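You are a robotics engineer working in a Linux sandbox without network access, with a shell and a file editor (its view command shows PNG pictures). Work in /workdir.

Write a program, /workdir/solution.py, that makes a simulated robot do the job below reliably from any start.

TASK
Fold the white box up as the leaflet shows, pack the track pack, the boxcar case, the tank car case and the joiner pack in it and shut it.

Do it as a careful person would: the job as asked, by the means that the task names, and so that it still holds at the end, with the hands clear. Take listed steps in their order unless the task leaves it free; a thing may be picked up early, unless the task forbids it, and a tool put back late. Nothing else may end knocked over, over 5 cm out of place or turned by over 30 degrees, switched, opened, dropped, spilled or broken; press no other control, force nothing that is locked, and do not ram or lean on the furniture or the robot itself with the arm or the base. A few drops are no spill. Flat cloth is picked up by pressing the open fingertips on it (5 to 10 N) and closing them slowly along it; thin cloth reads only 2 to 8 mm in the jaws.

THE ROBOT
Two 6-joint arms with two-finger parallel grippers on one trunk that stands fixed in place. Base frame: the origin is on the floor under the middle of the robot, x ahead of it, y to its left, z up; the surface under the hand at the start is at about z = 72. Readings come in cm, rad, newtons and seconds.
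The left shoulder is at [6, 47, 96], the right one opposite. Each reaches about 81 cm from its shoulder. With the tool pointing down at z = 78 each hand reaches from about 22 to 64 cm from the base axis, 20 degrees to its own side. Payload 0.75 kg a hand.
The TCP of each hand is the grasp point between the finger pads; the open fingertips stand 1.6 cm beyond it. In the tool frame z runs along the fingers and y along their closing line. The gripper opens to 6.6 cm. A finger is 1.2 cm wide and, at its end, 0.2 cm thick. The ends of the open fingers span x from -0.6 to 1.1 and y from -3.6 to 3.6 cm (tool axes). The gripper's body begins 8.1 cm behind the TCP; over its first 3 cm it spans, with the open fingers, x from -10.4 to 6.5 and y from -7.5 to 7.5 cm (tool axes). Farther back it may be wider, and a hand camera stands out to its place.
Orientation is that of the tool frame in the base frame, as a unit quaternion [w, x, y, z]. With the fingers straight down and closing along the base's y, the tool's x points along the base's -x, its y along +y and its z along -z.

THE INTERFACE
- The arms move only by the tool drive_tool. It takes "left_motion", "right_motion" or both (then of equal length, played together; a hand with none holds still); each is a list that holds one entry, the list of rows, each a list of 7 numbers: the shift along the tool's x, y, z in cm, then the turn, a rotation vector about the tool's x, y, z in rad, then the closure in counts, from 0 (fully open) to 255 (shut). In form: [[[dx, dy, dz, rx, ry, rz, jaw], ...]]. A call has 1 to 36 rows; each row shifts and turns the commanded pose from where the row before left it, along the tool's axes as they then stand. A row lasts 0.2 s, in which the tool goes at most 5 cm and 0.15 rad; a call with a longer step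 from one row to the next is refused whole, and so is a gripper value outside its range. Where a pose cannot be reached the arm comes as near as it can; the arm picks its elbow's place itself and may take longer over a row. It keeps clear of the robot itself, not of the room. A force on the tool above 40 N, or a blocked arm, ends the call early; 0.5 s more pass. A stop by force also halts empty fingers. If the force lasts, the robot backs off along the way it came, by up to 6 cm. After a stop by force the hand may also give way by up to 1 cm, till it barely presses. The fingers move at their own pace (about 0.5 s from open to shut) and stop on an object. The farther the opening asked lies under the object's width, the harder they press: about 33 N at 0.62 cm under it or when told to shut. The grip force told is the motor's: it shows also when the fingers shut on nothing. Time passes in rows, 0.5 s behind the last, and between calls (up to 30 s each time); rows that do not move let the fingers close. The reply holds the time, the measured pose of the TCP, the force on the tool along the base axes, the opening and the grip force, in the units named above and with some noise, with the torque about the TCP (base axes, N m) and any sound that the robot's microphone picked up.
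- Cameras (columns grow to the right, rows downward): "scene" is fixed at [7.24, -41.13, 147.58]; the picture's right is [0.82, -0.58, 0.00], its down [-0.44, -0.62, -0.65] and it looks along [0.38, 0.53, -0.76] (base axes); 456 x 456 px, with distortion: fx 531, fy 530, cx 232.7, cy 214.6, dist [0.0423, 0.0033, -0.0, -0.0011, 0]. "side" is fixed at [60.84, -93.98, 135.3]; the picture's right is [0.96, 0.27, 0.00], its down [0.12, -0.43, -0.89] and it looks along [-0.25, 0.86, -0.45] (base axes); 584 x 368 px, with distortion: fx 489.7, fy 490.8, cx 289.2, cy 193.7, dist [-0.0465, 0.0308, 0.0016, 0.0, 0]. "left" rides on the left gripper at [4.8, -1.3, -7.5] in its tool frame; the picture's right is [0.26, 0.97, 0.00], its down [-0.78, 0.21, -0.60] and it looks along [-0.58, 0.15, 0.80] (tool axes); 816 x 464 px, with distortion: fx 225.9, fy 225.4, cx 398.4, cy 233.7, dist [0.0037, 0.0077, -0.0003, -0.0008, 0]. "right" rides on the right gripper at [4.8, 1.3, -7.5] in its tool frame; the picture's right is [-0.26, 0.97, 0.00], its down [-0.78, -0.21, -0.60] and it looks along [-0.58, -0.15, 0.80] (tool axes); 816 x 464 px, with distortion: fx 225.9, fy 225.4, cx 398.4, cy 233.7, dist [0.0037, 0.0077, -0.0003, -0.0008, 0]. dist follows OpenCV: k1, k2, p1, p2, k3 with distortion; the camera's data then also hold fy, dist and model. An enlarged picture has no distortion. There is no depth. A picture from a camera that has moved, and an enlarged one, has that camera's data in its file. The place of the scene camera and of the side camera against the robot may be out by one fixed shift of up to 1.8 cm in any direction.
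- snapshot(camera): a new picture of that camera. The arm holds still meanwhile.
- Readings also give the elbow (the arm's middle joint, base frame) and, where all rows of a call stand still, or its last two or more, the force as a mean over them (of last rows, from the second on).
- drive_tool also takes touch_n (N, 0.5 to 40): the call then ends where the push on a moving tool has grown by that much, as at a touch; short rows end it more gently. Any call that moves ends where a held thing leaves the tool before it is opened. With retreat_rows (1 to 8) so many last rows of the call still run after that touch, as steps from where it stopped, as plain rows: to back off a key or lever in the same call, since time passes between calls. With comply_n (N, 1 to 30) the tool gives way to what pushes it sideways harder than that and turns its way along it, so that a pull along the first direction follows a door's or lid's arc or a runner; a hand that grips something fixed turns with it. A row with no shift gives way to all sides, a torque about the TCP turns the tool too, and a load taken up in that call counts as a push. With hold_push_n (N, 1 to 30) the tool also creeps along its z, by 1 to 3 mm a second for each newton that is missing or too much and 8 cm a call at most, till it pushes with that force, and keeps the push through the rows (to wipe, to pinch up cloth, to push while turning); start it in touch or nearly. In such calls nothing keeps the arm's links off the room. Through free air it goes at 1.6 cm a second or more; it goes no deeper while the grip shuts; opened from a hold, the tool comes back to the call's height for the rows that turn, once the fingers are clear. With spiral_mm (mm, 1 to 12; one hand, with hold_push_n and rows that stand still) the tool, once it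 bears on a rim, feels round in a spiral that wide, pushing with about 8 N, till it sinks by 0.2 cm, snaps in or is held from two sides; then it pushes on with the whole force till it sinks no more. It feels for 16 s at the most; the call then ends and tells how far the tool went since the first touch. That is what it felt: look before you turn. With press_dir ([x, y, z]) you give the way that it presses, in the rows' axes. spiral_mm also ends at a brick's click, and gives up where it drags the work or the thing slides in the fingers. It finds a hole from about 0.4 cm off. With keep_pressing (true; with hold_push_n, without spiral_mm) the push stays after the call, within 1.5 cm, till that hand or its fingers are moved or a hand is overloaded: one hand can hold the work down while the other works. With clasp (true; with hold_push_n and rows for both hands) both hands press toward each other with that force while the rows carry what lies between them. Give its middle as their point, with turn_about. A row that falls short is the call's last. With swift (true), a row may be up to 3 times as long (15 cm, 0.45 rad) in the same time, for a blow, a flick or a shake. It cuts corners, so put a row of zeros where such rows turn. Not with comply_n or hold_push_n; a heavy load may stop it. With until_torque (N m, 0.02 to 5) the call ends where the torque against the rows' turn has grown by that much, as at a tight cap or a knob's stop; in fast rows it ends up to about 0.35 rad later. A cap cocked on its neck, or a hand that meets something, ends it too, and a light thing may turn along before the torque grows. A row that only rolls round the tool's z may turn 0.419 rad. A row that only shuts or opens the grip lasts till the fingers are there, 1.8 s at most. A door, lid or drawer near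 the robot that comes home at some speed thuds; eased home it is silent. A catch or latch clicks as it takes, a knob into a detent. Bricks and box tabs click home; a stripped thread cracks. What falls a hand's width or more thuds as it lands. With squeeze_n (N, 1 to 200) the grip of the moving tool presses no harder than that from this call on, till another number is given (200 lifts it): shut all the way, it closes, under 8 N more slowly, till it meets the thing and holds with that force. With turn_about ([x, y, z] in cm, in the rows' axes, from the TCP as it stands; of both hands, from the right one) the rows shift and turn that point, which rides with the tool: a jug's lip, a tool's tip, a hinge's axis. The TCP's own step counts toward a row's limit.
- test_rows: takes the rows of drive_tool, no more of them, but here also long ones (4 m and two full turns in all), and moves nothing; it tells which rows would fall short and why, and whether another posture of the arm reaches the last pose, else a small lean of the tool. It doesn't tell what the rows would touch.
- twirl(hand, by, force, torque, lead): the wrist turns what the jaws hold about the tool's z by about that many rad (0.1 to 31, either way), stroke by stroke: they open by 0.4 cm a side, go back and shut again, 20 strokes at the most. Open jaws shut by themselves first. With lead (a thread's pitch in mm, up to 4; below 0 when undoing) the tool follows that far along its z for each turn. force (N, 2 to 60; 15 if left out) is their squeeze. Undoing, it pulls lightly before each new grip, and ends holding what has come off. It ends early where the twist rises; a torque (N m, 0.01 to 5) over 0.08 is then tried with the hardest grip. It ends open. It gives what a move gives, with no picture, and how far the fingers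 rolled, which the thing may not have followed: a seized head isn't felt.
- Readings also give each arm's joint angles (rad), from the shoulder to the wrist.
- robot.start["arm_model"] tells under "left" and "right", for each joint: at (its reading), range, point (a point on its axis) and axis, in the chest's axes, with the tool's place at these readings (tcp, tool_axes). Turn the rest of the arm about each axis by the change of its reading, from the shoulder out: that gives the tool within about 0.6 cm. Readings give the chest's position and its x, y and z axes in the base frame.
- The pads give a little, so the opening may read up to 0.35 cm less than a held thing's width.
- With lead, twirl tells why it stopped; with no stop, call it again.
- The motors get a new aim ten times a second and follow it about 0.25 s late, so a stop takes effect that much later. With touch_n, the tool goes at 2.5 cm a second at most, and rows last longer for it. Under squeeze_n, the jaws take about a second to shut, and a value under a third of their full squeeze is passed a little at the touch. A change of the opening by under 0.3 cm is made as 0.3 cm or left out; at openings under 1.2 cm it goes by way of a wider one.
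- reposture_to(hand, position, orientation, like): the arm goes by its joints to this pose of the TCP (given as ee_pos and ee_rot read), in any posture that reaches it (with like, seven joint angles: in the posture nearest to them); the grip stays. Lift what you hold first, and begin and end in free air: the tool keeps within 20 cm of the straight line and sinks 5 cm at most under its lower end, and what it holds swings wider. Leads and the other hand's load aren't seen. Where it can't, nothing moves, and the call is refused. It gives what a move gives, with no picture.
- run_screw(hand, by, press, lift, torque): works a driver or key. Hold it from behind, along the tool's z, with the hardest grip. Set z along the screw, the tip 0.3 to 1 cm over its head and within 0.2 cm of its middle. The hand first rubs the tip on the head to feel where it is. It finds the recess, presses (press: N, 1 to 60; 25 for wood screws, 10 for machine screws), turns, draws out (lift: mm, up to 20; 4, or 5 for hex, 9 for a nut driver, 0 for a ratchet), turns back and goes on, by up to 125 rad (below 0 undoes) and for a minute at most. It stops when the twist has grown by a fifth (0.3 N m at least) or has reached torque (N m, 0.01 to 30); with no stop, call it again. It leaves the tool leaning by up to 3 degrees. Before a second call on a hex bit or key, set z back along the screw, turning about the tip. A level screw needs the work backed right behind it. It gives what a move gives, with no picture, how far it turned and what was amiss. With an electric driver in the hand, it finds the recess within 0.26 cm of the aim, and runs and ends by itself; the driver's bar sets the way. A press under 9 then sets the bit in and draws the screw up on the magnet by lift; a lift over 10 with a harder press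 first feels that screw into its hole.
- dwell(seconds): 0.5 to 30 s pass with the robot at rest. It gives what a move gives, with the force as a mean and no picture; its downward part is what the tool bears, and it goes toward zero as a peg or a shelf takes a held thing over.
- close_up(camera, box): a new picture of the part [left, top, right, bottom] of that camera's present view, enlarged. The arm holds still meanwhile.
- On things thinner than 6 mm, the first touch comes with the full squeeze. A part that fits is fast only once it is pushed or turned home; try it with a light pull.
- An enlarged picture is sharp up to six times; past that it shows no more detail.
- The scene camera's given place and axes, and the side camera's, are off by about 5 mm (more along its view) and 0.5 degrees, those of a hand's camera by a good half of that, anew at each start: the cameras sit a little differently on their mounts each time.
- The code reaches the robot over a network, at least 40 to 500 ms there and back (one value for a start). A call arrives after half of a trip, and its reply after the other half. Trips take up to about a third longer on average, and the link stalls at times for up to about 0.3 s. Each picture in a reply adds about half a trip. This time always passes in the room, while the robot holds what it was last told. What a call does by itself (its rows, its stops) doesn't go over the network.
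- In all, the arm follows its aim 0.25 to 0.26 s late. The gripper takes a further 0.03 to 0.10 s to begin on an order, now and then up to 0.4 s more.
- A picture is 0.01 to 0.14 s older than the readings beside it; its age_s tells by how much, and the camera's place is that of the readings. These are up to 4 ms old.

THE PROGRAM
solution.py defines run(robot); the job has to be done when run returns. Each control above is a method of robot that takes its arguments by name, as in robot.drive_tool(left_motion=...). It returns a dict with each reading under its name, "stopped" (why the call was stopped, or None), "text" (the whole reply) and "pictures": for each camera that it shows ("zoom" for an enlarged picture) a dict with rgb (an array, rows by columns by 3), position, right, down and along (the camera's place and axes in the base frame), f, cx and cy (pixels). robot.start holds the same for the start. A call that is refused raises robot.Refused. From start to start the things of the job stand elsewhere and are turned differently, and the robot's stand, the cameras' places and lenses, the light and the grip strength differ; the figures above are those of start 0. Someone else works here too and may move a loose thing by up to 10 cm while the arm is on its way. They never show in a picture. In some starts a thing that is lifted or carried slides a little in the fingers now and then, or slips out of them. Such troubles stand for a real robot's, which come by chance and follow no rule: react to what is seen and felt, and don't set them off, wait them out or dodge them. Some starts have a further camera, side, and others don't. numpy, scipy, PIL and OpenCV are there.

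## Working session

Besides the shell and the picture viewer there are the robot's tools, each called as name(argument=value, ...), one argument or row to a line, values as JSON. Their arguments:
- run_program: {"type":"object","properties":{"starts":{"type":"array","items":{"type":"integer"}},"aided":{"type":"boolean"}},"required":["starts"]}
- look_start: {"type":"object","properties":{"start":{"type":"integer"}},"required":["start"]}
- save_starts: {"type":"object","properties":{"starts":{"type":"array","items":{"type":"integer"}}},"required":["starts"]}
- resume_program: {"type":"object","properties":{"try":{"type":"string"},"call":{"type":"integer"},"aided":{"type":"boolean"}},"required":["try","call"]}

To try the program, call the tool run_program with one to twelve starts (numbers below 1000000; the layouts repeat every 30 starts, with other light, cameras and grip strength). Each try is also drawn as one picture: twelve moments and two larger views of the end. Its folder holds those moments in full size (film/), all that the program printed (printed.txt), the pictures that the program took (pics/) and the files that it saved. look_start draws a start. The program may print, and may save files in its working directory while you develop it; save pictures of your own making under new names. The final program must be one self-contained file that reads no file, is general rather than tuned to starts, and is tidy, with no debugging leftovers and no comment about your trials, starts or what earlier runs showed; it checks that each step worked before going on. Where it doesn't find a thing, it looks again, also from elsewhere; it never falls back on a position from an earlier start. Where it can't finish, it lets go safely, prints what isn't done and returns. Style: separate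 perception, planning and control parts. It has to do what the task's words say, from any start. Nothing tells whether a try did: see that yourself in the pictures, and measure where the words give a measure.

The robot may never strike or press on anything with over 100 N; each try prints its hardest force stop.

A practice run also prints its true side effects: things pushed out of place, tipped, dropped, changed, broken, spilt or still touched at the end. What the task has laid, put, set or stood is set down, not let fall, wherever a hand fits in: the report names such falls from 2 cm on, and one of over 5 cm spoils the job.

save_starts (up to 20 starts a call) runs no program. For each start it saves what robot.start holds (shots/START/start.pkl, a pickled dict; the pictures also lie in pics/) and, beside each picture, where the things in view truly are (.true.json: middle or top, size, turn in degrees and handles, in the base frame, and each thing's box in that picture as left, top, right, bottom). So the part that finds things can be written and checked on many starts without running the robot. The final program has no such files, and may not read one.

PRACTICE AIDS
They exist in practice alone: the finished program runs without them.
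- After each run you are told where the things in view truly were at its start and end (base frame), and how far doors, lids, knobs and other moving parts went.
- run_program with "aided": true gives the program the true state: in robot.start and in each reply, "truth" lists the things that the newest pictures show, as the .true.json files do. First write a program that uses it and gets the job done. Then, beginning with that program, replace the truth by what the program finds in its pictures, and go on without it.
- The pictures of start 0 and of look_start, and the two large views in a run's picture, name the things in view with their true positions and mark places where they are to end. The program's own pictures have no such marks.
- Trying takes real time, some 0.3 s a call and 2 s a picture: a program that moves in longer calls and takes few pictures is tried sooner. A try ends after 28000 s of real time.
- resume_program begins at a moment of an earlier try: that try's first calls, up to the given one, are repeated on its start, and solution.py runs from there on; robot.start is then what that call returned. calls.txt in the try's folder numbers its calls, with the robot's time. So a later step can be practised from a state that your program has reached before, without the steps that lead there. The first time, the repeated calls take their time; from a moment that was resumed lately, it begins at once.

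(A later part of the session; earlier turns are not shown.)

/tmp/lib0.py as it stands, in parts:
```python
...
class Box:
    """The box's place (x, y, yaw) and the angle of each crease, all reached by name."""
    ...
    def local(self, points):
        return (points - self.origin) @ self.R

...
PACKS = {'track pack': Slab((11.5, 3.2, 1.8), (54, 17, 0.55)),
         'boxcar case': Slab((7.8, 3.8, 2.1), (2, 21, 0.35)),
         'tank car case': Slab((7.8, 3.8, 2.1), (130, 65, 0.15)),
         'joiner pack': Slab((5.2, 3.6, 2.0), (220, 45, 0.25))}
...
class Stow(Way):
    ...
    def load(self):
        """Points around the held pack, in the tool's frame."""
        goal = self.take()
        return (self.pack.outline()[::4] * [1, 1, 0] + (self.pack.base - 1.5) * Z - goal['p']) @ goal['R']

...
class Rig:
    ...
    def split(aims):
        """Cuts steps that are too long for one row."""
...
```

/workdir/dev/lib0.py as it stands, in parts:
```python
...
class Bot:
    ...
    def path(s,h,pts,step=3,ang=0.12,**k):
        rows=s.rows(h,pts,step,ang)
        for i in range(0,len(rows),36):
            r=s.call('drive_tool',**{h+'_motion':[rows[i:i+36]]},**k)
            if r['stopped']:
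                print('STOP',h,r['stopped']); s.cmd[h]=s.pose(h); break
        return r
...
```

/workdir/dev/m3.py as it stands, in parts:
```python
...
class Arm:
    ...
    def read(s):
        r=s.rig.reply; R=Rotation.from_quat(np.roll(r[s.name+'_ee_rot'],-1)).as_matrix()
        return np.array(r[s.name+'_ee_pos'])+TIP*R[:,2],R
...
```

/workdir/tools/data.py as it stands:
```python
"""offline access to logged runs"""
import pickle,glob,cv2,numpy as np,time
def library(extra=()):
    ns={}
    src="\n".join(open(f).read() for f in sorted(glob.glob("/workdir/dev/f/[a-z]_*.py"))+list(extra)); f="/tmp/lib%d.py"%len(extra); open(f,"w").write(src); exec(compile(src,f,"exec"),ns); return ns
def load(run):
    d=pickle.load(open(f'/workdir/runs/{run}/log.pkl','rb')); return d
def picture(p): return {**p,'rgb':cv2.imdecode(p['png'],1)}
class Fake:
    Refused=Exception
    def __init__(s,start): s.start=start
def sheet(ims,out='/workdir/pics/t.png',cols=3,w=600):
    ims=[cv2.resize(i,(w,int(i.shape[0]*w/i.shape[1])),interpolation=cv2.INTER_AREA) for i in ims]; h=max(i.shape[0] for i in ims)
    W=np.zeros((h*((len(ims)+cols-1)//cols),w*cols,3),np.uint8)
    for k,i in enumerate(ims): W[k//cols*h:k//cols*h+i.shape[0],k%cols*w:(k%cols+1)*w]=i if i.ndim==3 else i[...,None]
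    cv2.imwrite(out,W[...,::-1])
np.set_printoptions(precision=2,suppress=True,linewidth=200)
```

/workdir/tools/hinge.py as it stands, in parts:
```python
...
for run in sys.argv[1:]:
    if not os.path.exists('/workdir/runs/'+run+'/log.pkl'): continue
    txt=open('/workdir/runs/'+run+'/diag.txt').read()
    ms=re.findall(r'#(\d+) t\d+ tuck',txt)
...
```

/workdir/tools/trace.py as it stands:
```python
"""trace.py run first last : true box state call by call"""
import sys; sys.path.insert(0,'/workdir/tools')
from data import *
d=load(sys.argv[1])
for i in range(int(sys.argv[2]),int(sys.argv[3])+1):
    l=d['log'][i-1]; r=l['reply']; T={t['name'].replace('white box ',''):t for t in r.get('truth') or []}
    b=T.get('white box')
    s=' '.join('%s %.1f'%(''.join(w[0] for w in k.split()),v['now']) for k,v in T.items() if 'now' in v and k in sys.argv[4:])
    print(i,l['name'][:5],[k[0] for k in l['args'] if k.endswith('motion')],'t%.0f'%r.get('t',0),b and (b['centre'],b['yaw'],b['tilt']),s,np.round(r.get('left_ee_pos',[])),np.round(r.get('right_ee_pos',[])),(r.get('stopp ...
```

```bash
cd /workdir; OMP_NUM_THREADS=1 python3 tools/ptrace.py 068_start101 820 990 2>&1 | cut -c1-200 | awk 'NR%2==1' | head -70; grep -n "^PACKS" -A8 dev/f/b_perception.py
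```

```text
819 l [ 14.  -14.4   1.4] ln 10 -28 x+1 w 6.0 g0 B(0.0,0.0,0.0) tra(-4.6,0.0,0.2,90.0,0) box(14.0,-15.2,0.6,111.0,0) tan(7.4,-17.4,0.6,103.0,0) joi(-6.0,-21.4,0.6,100.0,0) 
821 l [ 13.8 -14.5   1.6] ln 10 -29 x+1 w 3.7 g20  
823 l [ 13.5 -14.5  11.7] ln 10 -28 x+1 w 3.7 g19 box(13.7,-15.2,10.7,111.0,1) 
825 l [ 0.  -2.3 12. ] ln 0 -30 x+1 w 3.7 g19  
827 l [-0.  -2.3  7.9] ln 0 -30 x+1 w 3.7 g19 box(-0.1,-2.9,6.8,91.0,1) 
829 l [ 0.3 -2.2  1.5] ln 0 -30 x+1 w 3.7 g20 box(0.2,-3.0,0.4,91.0,1) 
831 l [ 0.2 -2.8  1.3] ln 0 -31 x+1 w 3.7 g20 box(0.3,-3.4,0.2,90.0,1) 
833 l [-0.2 -1.   9.3] ln -1 -30 x+1 w 4.45 g0 box(0.1,-3.6,0.2,92.0,0) 
837 l [-7.5 21.9 30.3] ln 26 3 x-1 w 6.35 g0  
840 l [-0.2 35.9 25. ] ln 0 0 x+1 w 6.35 g0  
843 r [ -7.7 -20.4  16.5] ln 17 18 x+1 w 6.59 g0  
846 l [14.4 -1.1 16.5] ln 9 -20 x+1 w 6.35 g0  
849 l [  7.7 -16.9   4.8] ln 7 -29 x+1 w 6.04 g0  
851 l [  7.3 -16.8   4.1] ln 5 -29 x+1 w 6.04 g0  
854 l [  7.3 -16.5   1.3] ln 7 -29 x+1 w 6.04 g0  
856 l [  7.2 -17.    1.7] ln 6 -29 x+1 w 3.7 g19  
858 l [  6.9 -16.7  11.5] ln 6 -28 x+1 w 3.7 g19 tan(6.9,-17.1,10.3,103.0,1) 
860 l [ 4.9 -2.3  7.8] ln -0 -30 x+1 w 3.7 g19 tan(4.9,-2.7,6.6,90.0,1) 
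862 l [ 5.2 -2.3  8. ] ln -0 -30 x+1 w 3.7 g20 tan(5.1,-2.7,6.8,90.0,0) 
864 l [ 5.4 -2.2  1.6] ln 0 -30 x+1 w 3.7 g19 tan(5.0,-2.6,0.4,91.0,1) 
866 l [ 5.3 -2.4  1.3] ln 1 -31 x+1 w 3.7 g20 tan(4.9,-2.8,0.2,92.0,0) 
868 l [ 5.  -0.7  9.2] ln -0 -30 x+1 w 4.41 g0  
871 l [ 8.6  7.2 23.4] ln -4 -24 x-1 w 6.52 g0  
875 l [-0.1 35.9 25.4] ln 1 -0 x+1 w 6.52 g0  
878 r [ -1.1 -15.6  23.5] ln 7 44 x+1 w 6.59 g0  
882 r [ -5.4 -21.    4.8] ln 3 -15 x+1 w 5.7 g0  
884 r [ -5.9 -21.    4.1] ln 3 -15 x+1 w 5.7 g0  
887 r [ -5.7 -20.8   1.4] ln 3 -14 x+1 w 3.48 g19 joi(-6.3,-21.5,0.6,101.0,0) 
889 r [ -6.1 -20.9  11.6] ln 2 -15 x+1 w 3.48 g19 joi(-6.6,-21.6,10.8,101.0,1) 
891 r [ -5.8 -21.1  12.3] ln -15 -3 x+1 w 3.48 g19 joi(-6.6,-21.5,11.5,11.0,1) 
893 r [ -5.8 -21.4   8.4] ln -15 -3 x+1 w 3.48 g20 joi(-6.6,-21.9,7.6,11.0,0) 
895 r [ -5.7 -21.5   1.9] ln -15 -3 x+1 w 3.48 g19  
897 r [ -5.8 -21.3   1.4] ln -15 -2 x+1 w 3.48 g19 joi(-6.6,-21.8,0.6,11.0,0) 
899 r [ -5.1 -21.1  10. ] ln -15 -3 x+1 w 4.16 g0  
902 r [ -0.9 -15.4  23.6] ln 18 18 x-1 w 6.57 g0  
905 l [ 7.9 -4.7 16.5] ln 11 -18 x+1 w 6.52 g0  
908 l [ -5.9 -21.1   4.5] ln 6 -30 x+1 w 6.52 g0  
910 l [ -6.  -20.9   4.1] ln 5 -29 x+1 w 6.52 g0  
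913 l [ -6.  -20.9   1.6] ln 5 -30 x+1 w 6.52 g0  
915 l [ -6.2 -20.9   1.5] ln 5 -30 x+1 w 5.05 g19  
917 l [ -6.6 -21.1  11.6] ln 4 -29 x+1 w 5.05 g19 joi(-7.2,-21.8,10.6,11.0,1) 
919 l [3.1 4.2 8.1] ln -0 29 x-1 w 5.05 g19 joi(2.1,4.8,7.1,1.0,2) 
921 l [3.3 4.6 8. ] ln 0 30 x-1 w 5.05 g18 joi(2.3,5.1,7.0,1.0,1) 
923 l [3.5 4.5 1.6] ln 0 30 x-1 w 5.05 g19  
925 l [3.5 4.4 0.9] ln 0 30 x-1 w 5.76 g0  
928 l [ 6.7 -4.7 16.1] ln 1 -0 x-1 w 6.44 g0  
932 l [ 4.4 31.3 27.9] ln 1 -0 x-1 w 6.44 g0  
934 r [  1.3 -12.5   8.3] ln 1 50 x+1 w 0.0 g0  
938 r [-11.   -1.9  16.5] ln 12 22 x-1 w 6.57 g0  
941 r [  1.2 -10.2   5.5] ln 1 50 x+1 w 0.0 g25  
943 r [  0.9 -10.4   4.4] ln 1 50 x+1 w 0.0 g25  
945 r [ 0.8 -8.6  3.4] ln 1 50 x+1 w 0.0 g25  
947 l [ 2.2 32.   6.3] ln -0 -62 x+1 w 0.0 g26  
949 l [ 1.4 -1.1 14.6] ln 0 -37 x+1 w 0.0 g26  
951 l [1.4 4.1 8.1] ln 1 -8 x+1 w 0.0 g26  
953 l [1.5 6.9 6.3] ln -0 -30 x+1 w 6.57 g0  
955 l [1.2 6.4 5.8] ln -0 -41 x+1 w 6.27 g0  
957 r [ 0.1 -6.  12.2] ln 11 1 x+1 w 5.3 g0  
959 r [ 0.4 -6.1 12.1] ln 12 1 x+1 w 5.3 g0  
961 r [ 1.  -5.9  9.7] ln 12 11 x+1 w 4.71 g0  
963 r [ 1.  -5.7 10.2] ln 13 11 x+1 w 4.71 g0  
965 r [ 0.9 -5.4 10.3] ln 13 19 x+1 w 4.14 g0  
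967 r [ 0.9 -5.   9.2] ln 12 29 x+1 w 3.55 g0  
969 r [ 0.9 -4.9  9.6] ln 13 29 x+1 w 3.57 g1  
971 r [ 0.9 -5.2  8.3] ln 13 35 x+1 w 3.55 g0  
973 r [ 0.9 -5.5  7. ] ln 13 38 x+1 w 3.55 g1  
975 r [ 0.9 -5.5  6.9] ln 13 38 x+1 w 3.55 g1  
977 r [ 0.5 -6.8  5.8] ln 12 15 x+1 w 6.44 g0  
980 r [ 0.1 -6.9  7.5] ln 11 14 x+1 w 6.48 g0  
982 r [-13.1 -46.   25.4] ln 1 0 x+1 w 6.48 g0  
522:PACKS = {'track pack': Slab((11.5, 3.2, 1.8), (54, 17, 0.55)),
523-         'boxcar case': Slab((7.8, 3.8, 2.1), (2, 21, 0.35)),
524-         'tank car case': Slab((7.8, 3.8, 2.1), (130, 65, 0.15)),
525-         'joiner pack': Slab((5.2, 3.6, 2.0), (220, 45, 0.25))}
526-BOARD = Slab((28.0, 15.0, 0.6), (30, 15, 0.3))
527-
528-
529-def find_pack(name, views, rests, near=None):
530-    """A pack on whichever of `rests` it lies, or else on the table."""
```

```bash
cd /workdir; cat tools/ptrace.py | head -40; OMP_NUM_THREADS=1 python3 tools/ptrace.py 068_start101 820 1200 2>&1 | cut -c1-220 | grep "box(" | tail -22;  OMP_NUM_THREADS=1 python3 tools/trace.py 068_start101 957 984 "back wall" lid "lid flap"  2>&1 | cut -c1-170 | grep -v snaps; tail -5 runs/068_start101/printed.txt; ls runs/068_start101/film
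```

```text
"""ptrace.py run first last : fingertip in the box frame + true packs in the true box frame, when they change"""
import sys; sys.path.insert(0,'/workdir/tools')
from dump import *
def ptrace(run,a,b,d=None):
    d=d or load(run); rig=arms_of(d); box=box_at(d,a); T={}; last={}
    for i,l in enumerate(d['log'][:b],1):
        r=l['reply']; now={t['name'].replace('white box ',''):t for t in r.get('truth') or []}; T.update(now)
        if i<a-1 or 't' not in r: continue
        if i==a-1 or not last: B0=Box(*T['white box']['centre'][:2],T['white box']['yaw'])
        B=Box(*T['white box']['centre'][:2],T['white box']['yaw'])
        cur={'B':(*B0.local(B.origin)[:2].round(1).tolist(),B['yaw']-B0['yaw'])}
        for n in PACKS:
            if n in T: cur[n[:3]]=(*B.local(np.r_[T[n]['centre'][:2],0])[:2].round(1).tolist(),round(T[n]['foot_top_z'][0]-72,1),(T[n]['yaw']-B['yaw'])%180,T[n]['tilt'])
        ch=' '.join('%s%s'%(k,str(v).replace(' ','')) for k,v in cur.items() if k not in last or np.abs(np.subtract(v,last[k])*[1,1,1,.1,.1][:len(v)]).max()>0.15)
        for k,v in cur.items():
            if k not in last or np.abs(np.subtract(v,last[k])*[1,1,1,.1,.1][:len(v)]).max()>0.15: last[k]=v
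        rig.reply=r
        for arm in rig.arms:
            if arm.name+'_motion' in l['args']:
                p,R=arm.pose(); z=R[:,2]@box.R
                print(i,arm.name[0],box.local(p).round(1),'ln %.0f %.0f x%+.0f'%(*np.degrees(np.arcsin(z[:2])),np.sign((R[:,0]@box.R)[1])),'w',r[arm.name+'_grip_width'],'g%.0f'%r[arm.name+'_finger_force'],ch,(r['stopped'] or '')[:50])
if __name__=='__main__':
    ptrace(sys.argv[1],int(sys.argv[2]),int(sys.argv[3]))
819 l [ 14.  -14.4   1.4] ln 10 -28 x+1 w 6.0 g0 B(0.0,0.0,0.0) tra(-4.6,0.0,0.2,90.0,0) box(14.0,-15.2,0.6,111.0,0) tan(7.4,-17.4,0.6,103.0,0) joi(-6.0,-21.4,0.6,100.0,0) 
822 l [ 13.5 -14.3   2.1] ln 10 -27 x+1 w 3.7 g19 box(13.8,-15.0,1.0,111.0,1) 
823 l [ 13.5 -14.5  11.7] ln 10 -28 x+1 w 3.7 g19 box(13.7,-15.2,10.7,111.0,1) 
824 l [ 0.  -2.4 12. ] ln 0 -30 x+1 w 3.7 g19 box(0.0,-3.0,10.9,91.0,0) 
826 l [ 0.2 -2.4  8.1] ln 0 -30 x+1 w 3.7 g19 box(0.1,-3.1,7.0,91.0,1) 
827 l [-0.  -2.3  7.9] ln 0 -30 x+1 w 3.7 g19 box(-0.1,-2.9,6.8,91.0,1) 
828 l [ 0.3 -2.1  1.7] ln 1 -30 x+1 w 3.7 g20 box(0.4,-2.8,0.5,91.0,1) 
829 l [ 0.3 -2.2  1.5] ln 0 -30 x+1 w 3.7 g20 box(0.2,-3.0,0.4,91.0,1) 
830 l [-0.  -2.3  1.5] ln -0 -30 x+1 w 3.7 g19 box(0.0,-3.0,0.4,90.0,0) 
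831 l [ 0.2 -2.8  1.3] ln 0 -31 x+1 w 3.7 g20 box(0.3,-3.4,0.2,90.0,1) 
832 l [ 0.3 -2.8  1.3] ln 0 -31 x+1 w 4.45 g0 box(0.3,-3.6,0.2,90.0,0) 
833 l [-0.2 -1.   9.3] ln -1 -30 x+1 w 4.45 g0 box(0.1,-3.6,0.2,92.0,0) 
867 l [ 5.1 -2.1  0.5] ln 0 -30 x+1 w 4.41 g0 B(0.9,0.1,-1.0) tra(-4.8,0.2,0.2,91.0,0) box(-1.1,-3.9,0.2,94.0,0) tan(4.3,-2.9,0.2,93.0,0) joi(-6.6,-21.6,0.6,101.0,0) 
957 drive ['r'] t2672 ([36.2, 11.9, 72.1], 8.0, 0) lf 48.0 bw 89.4 l 62.3 [35. 20. 79.] [36.  6. 86.] 
958 drive ['r'] t2673 ([36.2, 11.9, 72.1], 8.0, 0) lf 48.0 bw 89.4 l 61.9 [35. 19. 79.] [36.  6. 86.] 
959 drive ['r'] t2674 ([36.2, 11.9, 72.1], 8.0, 0) lf 48.6 bw 89.6 l 62.7 [35. 19. 79.] [36.  6. 85.] 
960 drive ['r'] t2676 ([36.2, 11.9, 72.1], 8.0, 0) lf 49.6 bw 89.6 l 68.7 [35. 19. 79.] [37.  6. 84.] 
961 drive ['r'] t2678 ([36.3, 11.9, 72.1], 8.0, 0) lf 60.4 bw 89.0 l 72.2 [35. 19. 79.] [37.  6. 83.] 
962 drive ['r'] t2679 ([36.3, 11.9, 72.1], 8.0, 0) lf 62.5 bw 89.0 l 71.4 [35. 19. 79.] [37.  6. 83.] 
963 drive ['r'] t2680 ([36.3, 11.9, 72.1], 8.0, 0) lf 62.6 bw 89.0 l 70.5 [35. 19. 79.] [37.  6. 84.] 
964 drive ['r'] t2682 ([36.2, 11.8, 72.1], 8.0, 0) lf 83.4 bw 88.2 l 71.2 [35. 19. 79.] [37.  6. 83.] 
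965 drive ['r'] t2683 ([36.2, 11.8, 72.1], 8.0, 0) lf 83.2 bw 87.7 l 70.5 [35. 19. 79.] [37.  6. 84.] 
966 drive ['r'] t2684 ([36.2, 11.8, 72.1], 8.0, 0) lf 86.5 bw 87.6 l 71.5 [35. 19. 79.] [37.  6. 83.] 
967 drive ['r'] t2686 ([36.2, 11.8, 72.1], 8.0, 0) lf 107.1 bw 86.5 l 75.5 [35. 19. 79.] [37.  6. 83.] 
968 drive ['r'] t2687 ([36.2, 11.8, 72.1], 8.0, 0) lf 106.6 bw 86.4 l 75.0 [35. 19. 79.] [37.  6. 83.] 
969 drive ['r'] t2688 ([36.2, 11.8, 72.1], 8.0, 0) lf 107.4 bw 86.3 l 74.2 [35. 19. 79.] [37.  6. 83.] 
970 drive ['r'] t2691 ([36.2, 11.8, 72.1], 8.0, 0) lf 110.7 bw 86.7 l 78.7 [35. 19. 79.] [37.  5. 82.] 
971 drive ['r'] t2692 ([36.3, 11.8, 72.1], 8.0, 0) lf 110.5 bw 86.8 l 79.0 [35. 19. 79.] [37.  5. 82.] 
972 drive ['r'] t2693 ([36.3, 11.8, 72.1], 8.0, 0) lf 107.9 bw 86.8 l 79.3 [35. 19. 79.] [37.  5. 81.] 
973 drive ['r'] t2695 ([36.3, 11.8, 72.1], 8.0, 0) lf 106.7 bw 87.1 l 83.5 [35. 19. 79.] [37.  5. 80.] 
974 drive ['r'] t2696 ([36.3, 11.8, 72.1], 8.0, 0) lf 104.5 bw 87.2 l 84.0 [35. 19. 79.] [37.  5. 80.] 
975 drive ['r'] t2698 ([36.3, 11.8, 72.1], 8.0, 0) lf 106.2 bw 87.2 l 83.9 [35. 19. 79.] [37.  5. 80.] 
976 drive ['r'] t2700 ([36.2, 11.8, 72.1], 8.0, 0) lf 92.9 bw 87.1 l 82.3 [35. 19. 79.] [36.  4. 81.] 
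977 drive ['r'] t2703 ([36.2, 11.8, 72.1], 8.0, 0) lf 90.9 bw 87.3 l 87.6 [35. 19. 79.] [37.  5. 79.] 
978 dwell [] t2714 ([36.3, 11.8, 72.1], 7.0, 0) lf 90.9 bw 87.3 l 87.6 [35. 20. 79.] [37.  5. 79.] 
979 drive ['l'] t2716 ([36.3, 11.9, 72.1], 7.0, 0) lf 90.9 l 87.6 bw 87.3 [34. 23. 83.] [37.  5. 79.] 
980 drive ['r'] t2719 ([36.2, 11.8, 72.1], 7.0, 0) lf 91.1 bw 87.4 l 87.3 [34. 23. 83.] [36.  4. 81.] 
981 drive ['r'] t2727 ([36.2, 11.8, 72.1], 7.0, 0) bw 87.4 l 87.3 lf 91.1 [34. 23. 83.] [ 33. -32.  99.] 
982 drive ['r'] t2730 ([36.2, 11.8, 72.1], 7.0, 0) bw 87.4 l 87.3 lf 91.1 [34. 23. 83.] [ 30. -36.  99.] 
983 drive ['l'] t2733 ([36.2, 11.8, 72.1], 7.0, 0) l 87.3 bw 87.4 lf 91.1 [36. 21. 89.] [ 30. -36.  99.] 
Trying to shut the lid: the lid does not stay shut
Trying to shut the lid: the lid does not stay shut
Trying to shut the lid: the lid does not stay shut
Trying to shut the lid: the lid does not stay shut
undone []
00_0s.png
01_69s.png
02_136s.png
03_327s.png
04_508s.png
05_794s.png
06_1098s.png
07_1357s.png
08_1675s.png
09_2301s.png
10_2831s.png
11_3311s.png
```

```bash
cd /workdir; cat > tools/laid.py <<'EOF'
import sys,glob,re,os; sys.path.insert(0,'/workdir/tools')
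from dump import *
for run in sys.argv[1:]:
    if not os.path.exists('/workdir/runs/'+run+'/log.pkl'): continue
    txt=open('/workdir/runs/'+run+'/diag.txt').read()
    cs=re.findall(r'#(\d+) t\d+ carry (\w+ (?:car )?\w+) (left|right) (\S+) (\S+) \S+ \S+ \[([^\]]*)\]',txt)
    if not cs: continue
    d=load(run); m=re.search(r'#(\d+) t\d+ == shut',txt); end=int(m[1]) if m else len(d['log'])
    def truth(n):
        T={}
        for l in d['log'][:n]: T.update({t['name'].replace('white box ',''):t for t in l['reply'].get('truth') or []})
        B=Box(*T['white box']['centre'][:2],T['white box']['yaw'])
        return {n:(B.local(np.r_[T[n]['centre'][:2],0])[:2],(T[n]['yaw']-B['yaw']+45)%90-45) for n in PACKS if n in T}
    fin=truth(end); out=[]
    for n,name,arm,lean,roll,spot in cs:
        spot=np.array(spot.split(),float)
        nxt=re.search(r'#(\d+) t\d+ spot %s\s+\d \S+ 0.16\s+\[([^\]]*)\]'%name[:5].ljust(5).strip(),txt[txt.index('#%s t'%n):])
        if not nxt: continue
        t=truth(int(nxt[1]))[name]; est=np.array(nxt[2].split(),float)
        print(run[-8:],name[:5],arm[0],lean.rjust(3),roll.rjust(3),'spot',spot.round(1),'off',(t[0]-spot).round(1),'est-true',(est-t[0]).round(1),'final',fin[name][0].round(1),'%.0f'%fin[name][1])
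EOF
OMP_NUM_THREADS=1 python3 tools/laid.py $(cd runs; ls -d 06[678]_start*) | sort -k2,2 -k3,3 -k4,4n
```

```text
_start65 boxca l -30   0 spot [-0.6 -2.4] off [ 0.3 -0.4] est-true [ 0.1 -0. ] final [-0.3 -2.8] 0
start101 boxca l -30   0 spot [ 0.  -2.3] off [ 0.1 -1.3] est-true [-0.   0.2] final [-1.  -3.8] 4
_start93 boxca l -15   0 spot [ 0.1 -2.4] off [-0.1 -0.2] est-true [-0.1  0.1] final [-1.5 -2.9] 2
_start68 boxca r  15   0 spot [-0.1 -2.4] off [0.3 0.1] est-true [-0.1  0.1] final [-1.3 -1.6] -3
_start72 boxca r  15   0 spot [-0.2 -2.4] off [0.1 0. ] est-true [-0.1  0.2] final [-1.7 -3.8] -4
_start77 boxca r  15   0 spot [ 0.  -2.3] off [-0.1  0.3] est-true [0.  0.1] final [-1.7 -2.2] -3
_start88 boxca r  15   0 spot [ 0.2 -2.3] off [0.2 0.1] est-true [0.  0.2] final [-1.2 -1.7] -3
start113 boxca r  15   0 spot [-0.1 -2.3] off [ 0. -0.] est-true [0.1 0.3] final [-1.1 -2.1] -3
start114 boxca r  15 -15 spot [-0.2 -2.4] off [0.1 0.1] est-true [-0.1  0.1] final [-1.6 -1.7] -5
_start76 boxca r  30   0 spot [-0.2 -2.4] off [ 0.2 -1.2] est-true [0.1 0. ] final [-1.1 -3.7] 10
_start82 boxca r  30   0 spot [ 0.2 -2.4] off [0.2 0.1] est-true [-0.1 -0.1] final [-1.2 -2.6] 5
_start91 boxca r  30   0 spot [-0.2 -2.4] off [0.3 0.3] est-true [-0.1 -0. ] final [-1.3 -1.9] 0
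start104 boxca r  30   0 spot [ 0.4 -2.3] off [0.1 0.2] est-true [0.  0.1] final [-1.2 -1.6] -2
start111 boxca r  30   0 spot [-0.2 -2.4] off [ 0.2 -0.2] est-true [-0.2  0.2] final [ 0.1 -2.5] 0
start112 boxca r  30   0 spot [ 0.  -2.4] off [ 0.2 -0.2] est-true [0.1 0.3] final [-1.3 -3.4] 3
start116 boxca r  30   8 spot [-0.5 -2.4] off [0.6 0.2] est-true [-0.2  0.2] final [ 0.1 -2.1] 1
start119 boxca r  30   0 spot [ 0.3 -2.3] off [ 0.4 -0.1] est-true [-0.2 -0. ] final [-1.1 -2.6] 4
_start72 joine l  15   0 spot [2.4 5.1] off [-0.3 -0.2] est-true [-0.   0.1] final [2.1 4.9] 0
start104 joine l  15   0 spot [2.4 5.2] off [ 0.2 -0.5] est-true [-0.1 -0. ] final [2.6 4.6] 0
start119 joine l  15   0 spot [2.4 4.5] off [0.3 0.3] est-true [ 0.1 -0.1] final [2.7 4.8] 0
_start65 joine l  30   0 spot [2.4 4.5] off [0.1 0.4] est-true [0.1 0. ] final [2.5 4.9] -1
_start76 joine l  30   0 spot [2.4 4.8] off [-0.  -1.4] est-true [-0.6  0.9] final [2.4 3.4] 0
_start77 joine l  30   0 spot [4.4 4.6] off [-1.  -0.3] est-true [-0.1  0. ] final [3.5 4.3] -1
_start77 joine l  30   8 spot [4.3 4.6] off [-0.8 -0.4] est-true [-0.1  0. ] final [3.5 4.3] -1
_start82 joine l  30   0 spot [2.4 4.5] off [0.3 0.1] est-true [0.  0.1] final [2.7 4.6] 0
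_start93 joine l  30   0 spot [2.4 4.5] off [0.  0.5] est-true [0.1 0.1] final [2.5 5.1] 1
start101 joine l  30   0 spot [2.4 4.5] off [0.1 0.4] est-true [-0.1  0.1] final [2.5 4.9] 1
start111 joine l  30   0 spot [2.4 5. ] off [ 0.1 -0. ] est-true [0.  0.1] final [2.5 5. ] 0
start112 joine l  30   0 spot [2.4 4.5] off [-0.1  0.6] est-true [0.1 0.1] final [2.4 5.1] -1
_start68 joine r  30   0 spot [2.4 5.2] off [0.1 0.2] est-true [-0.2  0.1] final [2.5 5.4] -2
_start88 joine r  30   0 spot [2.4 5.2] off [0.2 0.1] est-true [-0.2  0.2] final [2.6 5.3] -1
_start91 joine r  30  -8 spot [2.4 5.1] off [ 0.  -0.1] est-true [-0.1 -0. ] final [2.4 5. ] 0
start113 joine r  30   0 spot [2.4 4.9] off [0.1 0.3] est-true [-0.1  0.2] final [2.5 5.2] -2
start114 joine r  30   0 spot [2.4 5.2] off [ 0.  -0.2] est-true [-0.2  0.1] final [2.4 5. ] -1
start116 joine r  30   0 spot [2.4 5.3] off [ 0.1 -0. ] est-true [-0.   0.2] final [2.5 5.2] -1
_start65 tank  l -30   0 spot [ 4.9 -2.4] off [-1.  -0.5] est-true [0.1 0. ] final [ 6.  -3.4] -18
_start76 tank  l -30   0 spot [ 5.  -2.4] off [-0.8  0.3] est-true [0.  0.1] final [ 4.2 -2.1] 3
_start82 tank  l -30   0 spot [ 5.2 -2.3] off [-1.1 -0.4] est-true [-0.1  0.2] final [ 4.1 -2.7] 4
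_start93 tank  l -30   0 spot [ 4.9 -2.4] off [-0.7 -0.5] est-true [-0.1  0.1] final [ 4.2 -2.8] 2
start101 tank  l -30   0 spot [ 5.1 -2.4] off [-0.9 -0.5] est-true [-0.   0.3] final [ 4.2 -2.9] 3
start112 tank  l -30   0 spot [ 5.3 -2.4] off [-1.1 -0.8] est-true [-0.1  0.1] final [ 4.1 -3.3] 5
start119 tank  l -30   0 spot [ 5.4 -2.4] off [-1.5 -0.5] est-true [ 0.  -0.1] final [ 3.9 -2.8] 4
_start24 tank  r   0   0 spot [ 0.1 -0.1] off [-22.8 -32.6] est-true [21.9 32.9] final [-21.9 -31.8] -14
_start24 tank  r   0   0 spot [-0.8 -0. ] off [-21.8 -33.6] est-true [21.  33.7] final [-21.9 -31.8] -14
_start24 tank  r   0   0 spot [-1.8  0.2] off [-21.  -34.6] est-true [20.3 34.3] final [-21.9 -31.8] -14
_start24 tank  r  15   0 spot [-2.6  0.1] off [-20.5 -35.2] est-true [19.9 33.4] final [-21.9 -31.8] -14
_start24 tank  r  15   0 spot [-2.6  0.1] off [-20.5 -35.2] est-true [19.9 35.2] final [-21.9 -31.8] -14
_start24 tank  r  15   0 spot [-3.5  0.1] off [-19.6 -36.3] est-true [18.7 35.9] final [-21.9 -31.8] -14
_start24 tank  r  15   0 spot [-3.5  0.1] off [-19.6 -36.3] est-true [18.8 34.2] final [-21.9 -31.8] -14
_start24 tank  r  15   0 spot [-4.4  0.1] off [-18.7 -36.3] est-true [18.8 34.2] final [-21.9 -31.8] -14
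_start26 tank  r  15   0 spot [-4.2 -0.1] off [-21.5 -44.4] est-true [20.6 44.4] final [-25.7 -44.5] -17
_start26 tank  r  15   0 spot [-4.2 -0.1] off [-21.5 -44.4] est-true [20.6 44.4] final [-25.7 -44.5] -17
_start26 tank  r  15   0 spot [-4.2 -0.1] off [-21.5 -44.4] est-true [20.6 44.4] final [-25.7 -44.5] -17
_start26 tank  r  15   0 spot [-4.6 -0. ] off [-21.1 -44.5] est-true [20.6 44.4] final [-25.7 -44.5] -17
_start91 tank  r  15   0 spot [ 5.  -2.4] off [-0.5  0.3] est-true [-0.1  0.1] final [ 4.3 -2.1] -1
_start91 tank  r  15   0 spot [ 5.1 -2.4] off [-0.6  0.3] est-true [-0.1  0.1] final [ 4.3 -2.1] -1
start111 tank  r  15  -8 spot [ 4.9 -2.4] off [-0.3  0.3] est-true [0.  0.3] final [ 5. -2.] 1
start114 tank  r  15   0 spot [ 5.  -2.4] off [-0.6  0. ] est-true [-0.1  0.1] final [ 4.4 -2.3] -1
start116 tank  r  15   0 spot [ 4.9 -2.3] off [-0.3  0.2] est-true [-0.1  0.1] final [ 6.  -1.7] 8
_start68 tank  r  30   0 spot [ 5.  -2.3] off [-0.5  0.3] est-true [-0.1  0. ] final [ 4.4 -2.1] -2
_start72 tank  r  30   0 spot [ 4.9 -2.3] off [-0.6  0.2] est-true [-0.2  0.2] final [ 4.5 -1.9] -1
_start77 tank  r  30   0 spot [ 5.  -2.3] off [-0.8 -0.1] est-true [0.  0.2] final [ 3.9 -2.3] 1
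_start88 tank  r  30   0 spot [ 5.3 -2.3] off [-0.8 -0.3] est-true [-0.1  0.2] final [ 4.5 -2.6] -3
start104 tank  r  30   0 spot [ 5.4 -2.4] off [-1.2 -0. ] est-true [ 0.  -0.1] final [ 4.3 -2.4] -5
start113 tank  r  30   0 spot [ 4.9 -2.4] off [-0.4 -0.2] est-true [-0.1  0.2] final [ 4.5 -2.5] -2
start114 track r   0   0 spot [-5.  0.] off [ 0.  -0.1] est-true [-0.   0.1] final [-5.3  0.2] -2
_start68 track r  15   0 spot [-5.  0.] off [ 0.2 -0.1] est-true [0.1 0.1] final [-5.   0.1] -1
_start77 track r  15   0 spot [-5.  0.] off [ 1.3 -1.9] est-true [0. 0.] final [-5.2  0.6] -3
_start88 track r  15   0 spot [-5.  0.] off [0.5 0. ] est-true [ 0.1 -0. ] final [-4.8  0. ] -1
_start91 track r  15   0 spot [-5.  0.] off [0.3 0.2] est-true [-0.2  0. ] final [-4.8  0.1] 0
start111 track r  15   0 spot [-5.  0.] off [ 0.3 -0.1] est-true [-0. -0.] final [-4.8 -0.1] 1
start113 track r  15   0 spot [-5.  0.] off [ 0.2 -0. ] est-true [0.1 0.1] final [-4.9  0. ] 0
start116 track r  15   0 spot [-5.  0.] off [ 0.2 -0. ] est-true [0.1 0.1] final [-5.  0.] -1
_start65 track r  30   0 spot [-5.  0.] off [0.4 0.1] est-true [-0.1  0.2] final [-5.2  0. ] 0
_start72 track r  30   0 spot [-5.  0.] off [-0.1 -0.8] est-true [-0.   0.3] final [-5.1 -0.8] -4
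_start72 track r  30   0 spot [-6.1 -0. ] off [ 1.  -0.7] est-true [-0.   0.3] final [-5.1 -0.8] -4
_start76 track r  30  -8 spot [-5.  0.] off [0.2 0.4] est-true [-0. -0.] final [-5.3  0.3] 1
_start77 track r  30   0 spot [-5.  0.] off [ 1.3 -1.9] est-true [-0.1  0. ] final [-5.2  0.6] -3
_start82 track r  30   0 spot [-5.  0.] off [0.4 0.1] est-true [-0.1 -0. ] final [-5.  0.] 2
_start93 track r  30   0 spot [-5.  0.] off [0.4 0.1] est-true [0.  0.2] final [-5.2  0.2] 2
start101 track r  30   0 spot [-5.  0.] off [0.4 0. ] est-true [-0.   0.3] final [-4.8  0.2] 1
start104 track r  30   0 spot [-5.  0.] off [0.7 0.4] est-true [0.2 0.1] final [-4.6  0.6] -2
start112 track r  30   0 spot [-5.  0.] off [ 0.4 -0.1] est-true [0.  0.1] final [-5.1 -0.8] 4
start119 track r  30   0 spot [-5.  0.] off [0.5 0.4] est-true [-0.  0.] final [-5.   0.4] 1
```

```bash
cd /workdir; cut -c1-230 runs/068_start104/diag.txt | grep -v "spot \(trac\|boxc\|tank\|join\)" | head -75
```

```text
#0 t0 == find the box 
#57 t206 TROUBLE Trouble('the views of the flat box do not agree') ['survey:2547', 'survey:1813']
#57 t206 afresh
#58 t209 == find the box 1
#115 t427 survey [ 31.67  34.56 -16.32] [ 31.1  34.9 -16. ] edge 17.2 wall 89.0 [56.67 38.    2.5 ] {'boar': [45.0, -3.9, -19.5], 'trac': [41.7, -2.8, 72.0], 'boxc': [54.9, -7.5, 73.1], 'tank': [48.2, -5.2, 67.1], 'join': [35.1, -
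#115 t427 == make room 
#117 t454 abut left 270 -0.25 20 1 [45.23  4.14  0.51]
#137 t496 obs 0 l 2 cpu1  x 31.7(+0.1) y 34.6(+0.0) yaw -16.3(-0.0)  
#142 t512 spot board  2 0.47 0.0  [ 44.7  -5.2 -18.5] err [-0.3 -0.4 89.8] z [72.0, 72.6] tilt 0
#146 t520 TROUBLE Trouble('the board did not give way') ['make_room:2213']
#146 t520 afresh
#153 t541 obs 1 l 2 cpu1  x 31.7(+0.1) y 34.6(+0.0) yaw -16.3(+0.0)  
#153 t541 == make room 1
#153 t541 abut left 270 -0.25 20 1 [44.75  2.9   0.51]
#173 t585 obs 2 l 2 cpu1  x 31.7(+0.0) y 34.6(+0.0) yaw -16.3(+0.0)  
#178 t602 spot board  2 0.47 0.0  [ 44.6  -5.6 -18.5] err [-0.3 -0.2 88.8] z [72.0, 72.6] tilt 0
#182 t608 TROUBLE Trouble('the board did not give way') ['make_room:2213']
#182 t608 afresh
#187 t625 obs 3 l 2 cpu0  x 31.7(+0.0) y 34.6(+0.0) yaw -16.3(+0.0)  
#187 t625 == make room 2
#187 t625 abut left 270 -0.25 20 1 [44.63  2.48  0.51]
#207 t669 obs 4 l 2 cpu1  x 31.7(+0.0) y 34.6(+0.0) yaw -16.3(+0.0)  
#212 t685 spot board  2 0.45 0.0  [ 43.9  -7.7 -18.5] err [-0.3 -0.2 89.8] z [72.0, 72.6] tilt 0
#216 t693 == raise the right side wall 
#216 t693 shift [ 31.7   34.58 -16.31] [ 27.5   23.5  -16.31]
#231 t730 obs 5 l 2 cpu1  x 28.4(-0.0) y 24.2(-0.0) yaw -16.3(-0.5)  
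#247 t765 lift rs l 3 1 True
#252 t782 obs 6 l 2 cpu1  x 28.4(-0.0) y 24.2(-0.0) yaw -16.3(-0.4) rs 7.8(+0.3)  
#269 t828 obs 7 l 2 cpu1  x 27.7(-0.1) y 24.6(-0.0) yaw -17.3(-0.2) rs 12.4(-0.5)  
#285 t874 obs 8 l 2 cpu1  x 26.9(-0.2) y 25.1(-0.0) yaw -18.3(+0.1) rs 23.0(-1.4)  
#285 t874 shift [ 26.76  25.04 -18.21] [ 28.    22.   -18.21]
#292 t887 TROUBLE Trouble('stopped in row 4 (left hand): the force on the tool passed its limit at 40 N (the readings are from after the stop); the commanded pose is now the measured one') ['raise_flap:2073', 'arrange:1892', 'shif
#292 t887 afresh
#298 t900 obs 9 l 2 cpu1  x 27.3(+0.0) y 24.3(+0.0) yaw -18.3(+0.0)  
#298 t900 == raise the right side wall 1
#314 t947 obs 10 l 2 cpu1  x 26.3(-0.1) y 24.8(-0.0) yaw -18.3(-0.3) rs 33.4(-2.1)  
#314 t947 shift [ 26.19  24.78 -18.59] [ 28.    22.   -18.59]
#320 t959 TROUBLE Trouble('stopped in row 4 (left hand): the force on the tool passed its limit at 40 N (the readings are from after the stop); the commanded pose is now the measured one') ['raise_flap:2073', 'arrange:1892', 'shif
#320 t959 afresh
#326 t972 obs 11 l 2 cpu1  x 26.8(-0.1) y 24.0(+0.0) yaw -18.3(-0.7)  
#326 t972 == raise the right side wall 2
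#326 t972 shift [ 26.75  24.   -19.01] [ 28.    22.   -19.01]
#333 t983 TROUBLE Trouble('stopped in row 4 (left hand): the force on the tool passed its limit at 40 N (the readings are from after the stop); the commanded pose is now the measured one') ['raise_flap:2073', 'arrange:1892', 'shif
#333 t983 afresh
#339 t996 obs 12 l 2 cpu1  x 27.0(-0.0) y 23.6(+0.0) yaw -19.3(+0.1)  
#339 t996 == raise the right side wall 3
#339 t996 shift [ 27.    23.63 -19.19] [ 28.    22.   -19.19]
#346 t1008 TROUBLE Trouble('stopped in row 4 (left hand): the force on the tool passed its limit at 40 N (the readings are from after the stop); the commanded pose is now the measured one') ['raise_flap:2073', 'arrange:1892', 'shi
#346 t1008 afresh
#352 t1022 obs 13 l 2 cpu1  x 27.3(-0.1) y 23.2(-0.0) yaw -19.3(+0.1)  
#352 t1022 == raise the right side wall 4
#352 t1022 shift [ 27.19  23.15 -19.22] [ 28.    22.   -19.22]
#360 t1038 TROUBLE Trouble('stopped in row 1 (left hand): the force on the tool passed its limit at 40 N (the readings are from after the stop); the commanded pose is now the measured one') ['raise_flap:2073', 'arrange:1892', 'shi
#360 t1038 afresh
#366 t1052 obs 14 l 2 cpu2  x 28.1(-0.1) y 22.0(-0.1) yaw -18.3(-0.7)  
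#366 t1052 == raise the right side wall 5
#382 t1098 obs 15 l 2 cpu1  x 28.2(-0.1) y 22.1(-0.1) yaw -19.3(-0.0) rs 47.8(-1.0)  
#402 t1156 obs 16 l 2 cpu3  x 28.0(-0.1) y 22.3(-0.1) yaw -19.3(-0.3) rs 84.2(-0.1) rfe -14.8(-0.3) rbe -14.8(-1.3)  
#402 t1156 == raise the left side wall 
#402 t1156 shift [ 27.87  22.21 -19.58] [40. 34. 15.]
#418 t1203 obs 17 l 2 cpu1  x 40.0(+0.0) y 34.4(-0.1) yaw 14.7(+0.0)  
#433 t1232 lift ls l -3 1 True
#437 t1239 obs 18 l 2 cpu1  x 40.3(-0.0) y 34.5(-0.2) yaw 15.7(-0.8) ls 8.8(+0.7)  
#451 t1271 obs 19 l 2 cpu1  x 41.1(+0.0) y 34.7(-0.1) yaw 15.7(-0.3) ls 25.1(+1.6)  
#467 t1304 obs 20 l 2 cpu1  x 42.2(-0.0) y 35.1(-0.2) yaw 16.7(-0.4) ls 38.0(+4.1)  
#484 t1336 obs 21 l 2 cpu1  x 42.4(+0.0) y 34.9(+0.1) yaw 16.7(-0.5) ls 55.8(+1.4)  
#504 t1384 obs 22 l 2 cpu2  x 42.7(+0.1) y 35.0(-0.0) yaw 16.7(-0.7) ls 89.8(-1.7) lfe -32.4(+0.6) lbe -33.9(-1.0)  
#504 t1384 == fold the ears in 
#504 t1384 shift [42.75 34.96 15.99] [41.5 28.  10. ]
#507 likeness 0.27
#512 t1416 obs 23 l 2 cpu1  x 42.7(+0.0) y 35.0(-0.1) yaw 16.7(-0.6)  
#514 t1429 app looked again
#527 t1453 obs 24 l 2 cpu1  x 41.5(-0.0) y 28.0(-0.1) yaw 9.7(+0.0)  
#549 t1516 obs 25 l 2 cpu1  x 42.2(-0.0) y 28.4(-0.1) yaw 8.7(-0.1) rfe 90.2(+0.7)  
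#570 t1582 obs 26 l 2 cpu2  x 42.0(-0.0) y 28.9(-0.1) yaw 9.7(-0.0) rbe 90.2(-0.4)  
```

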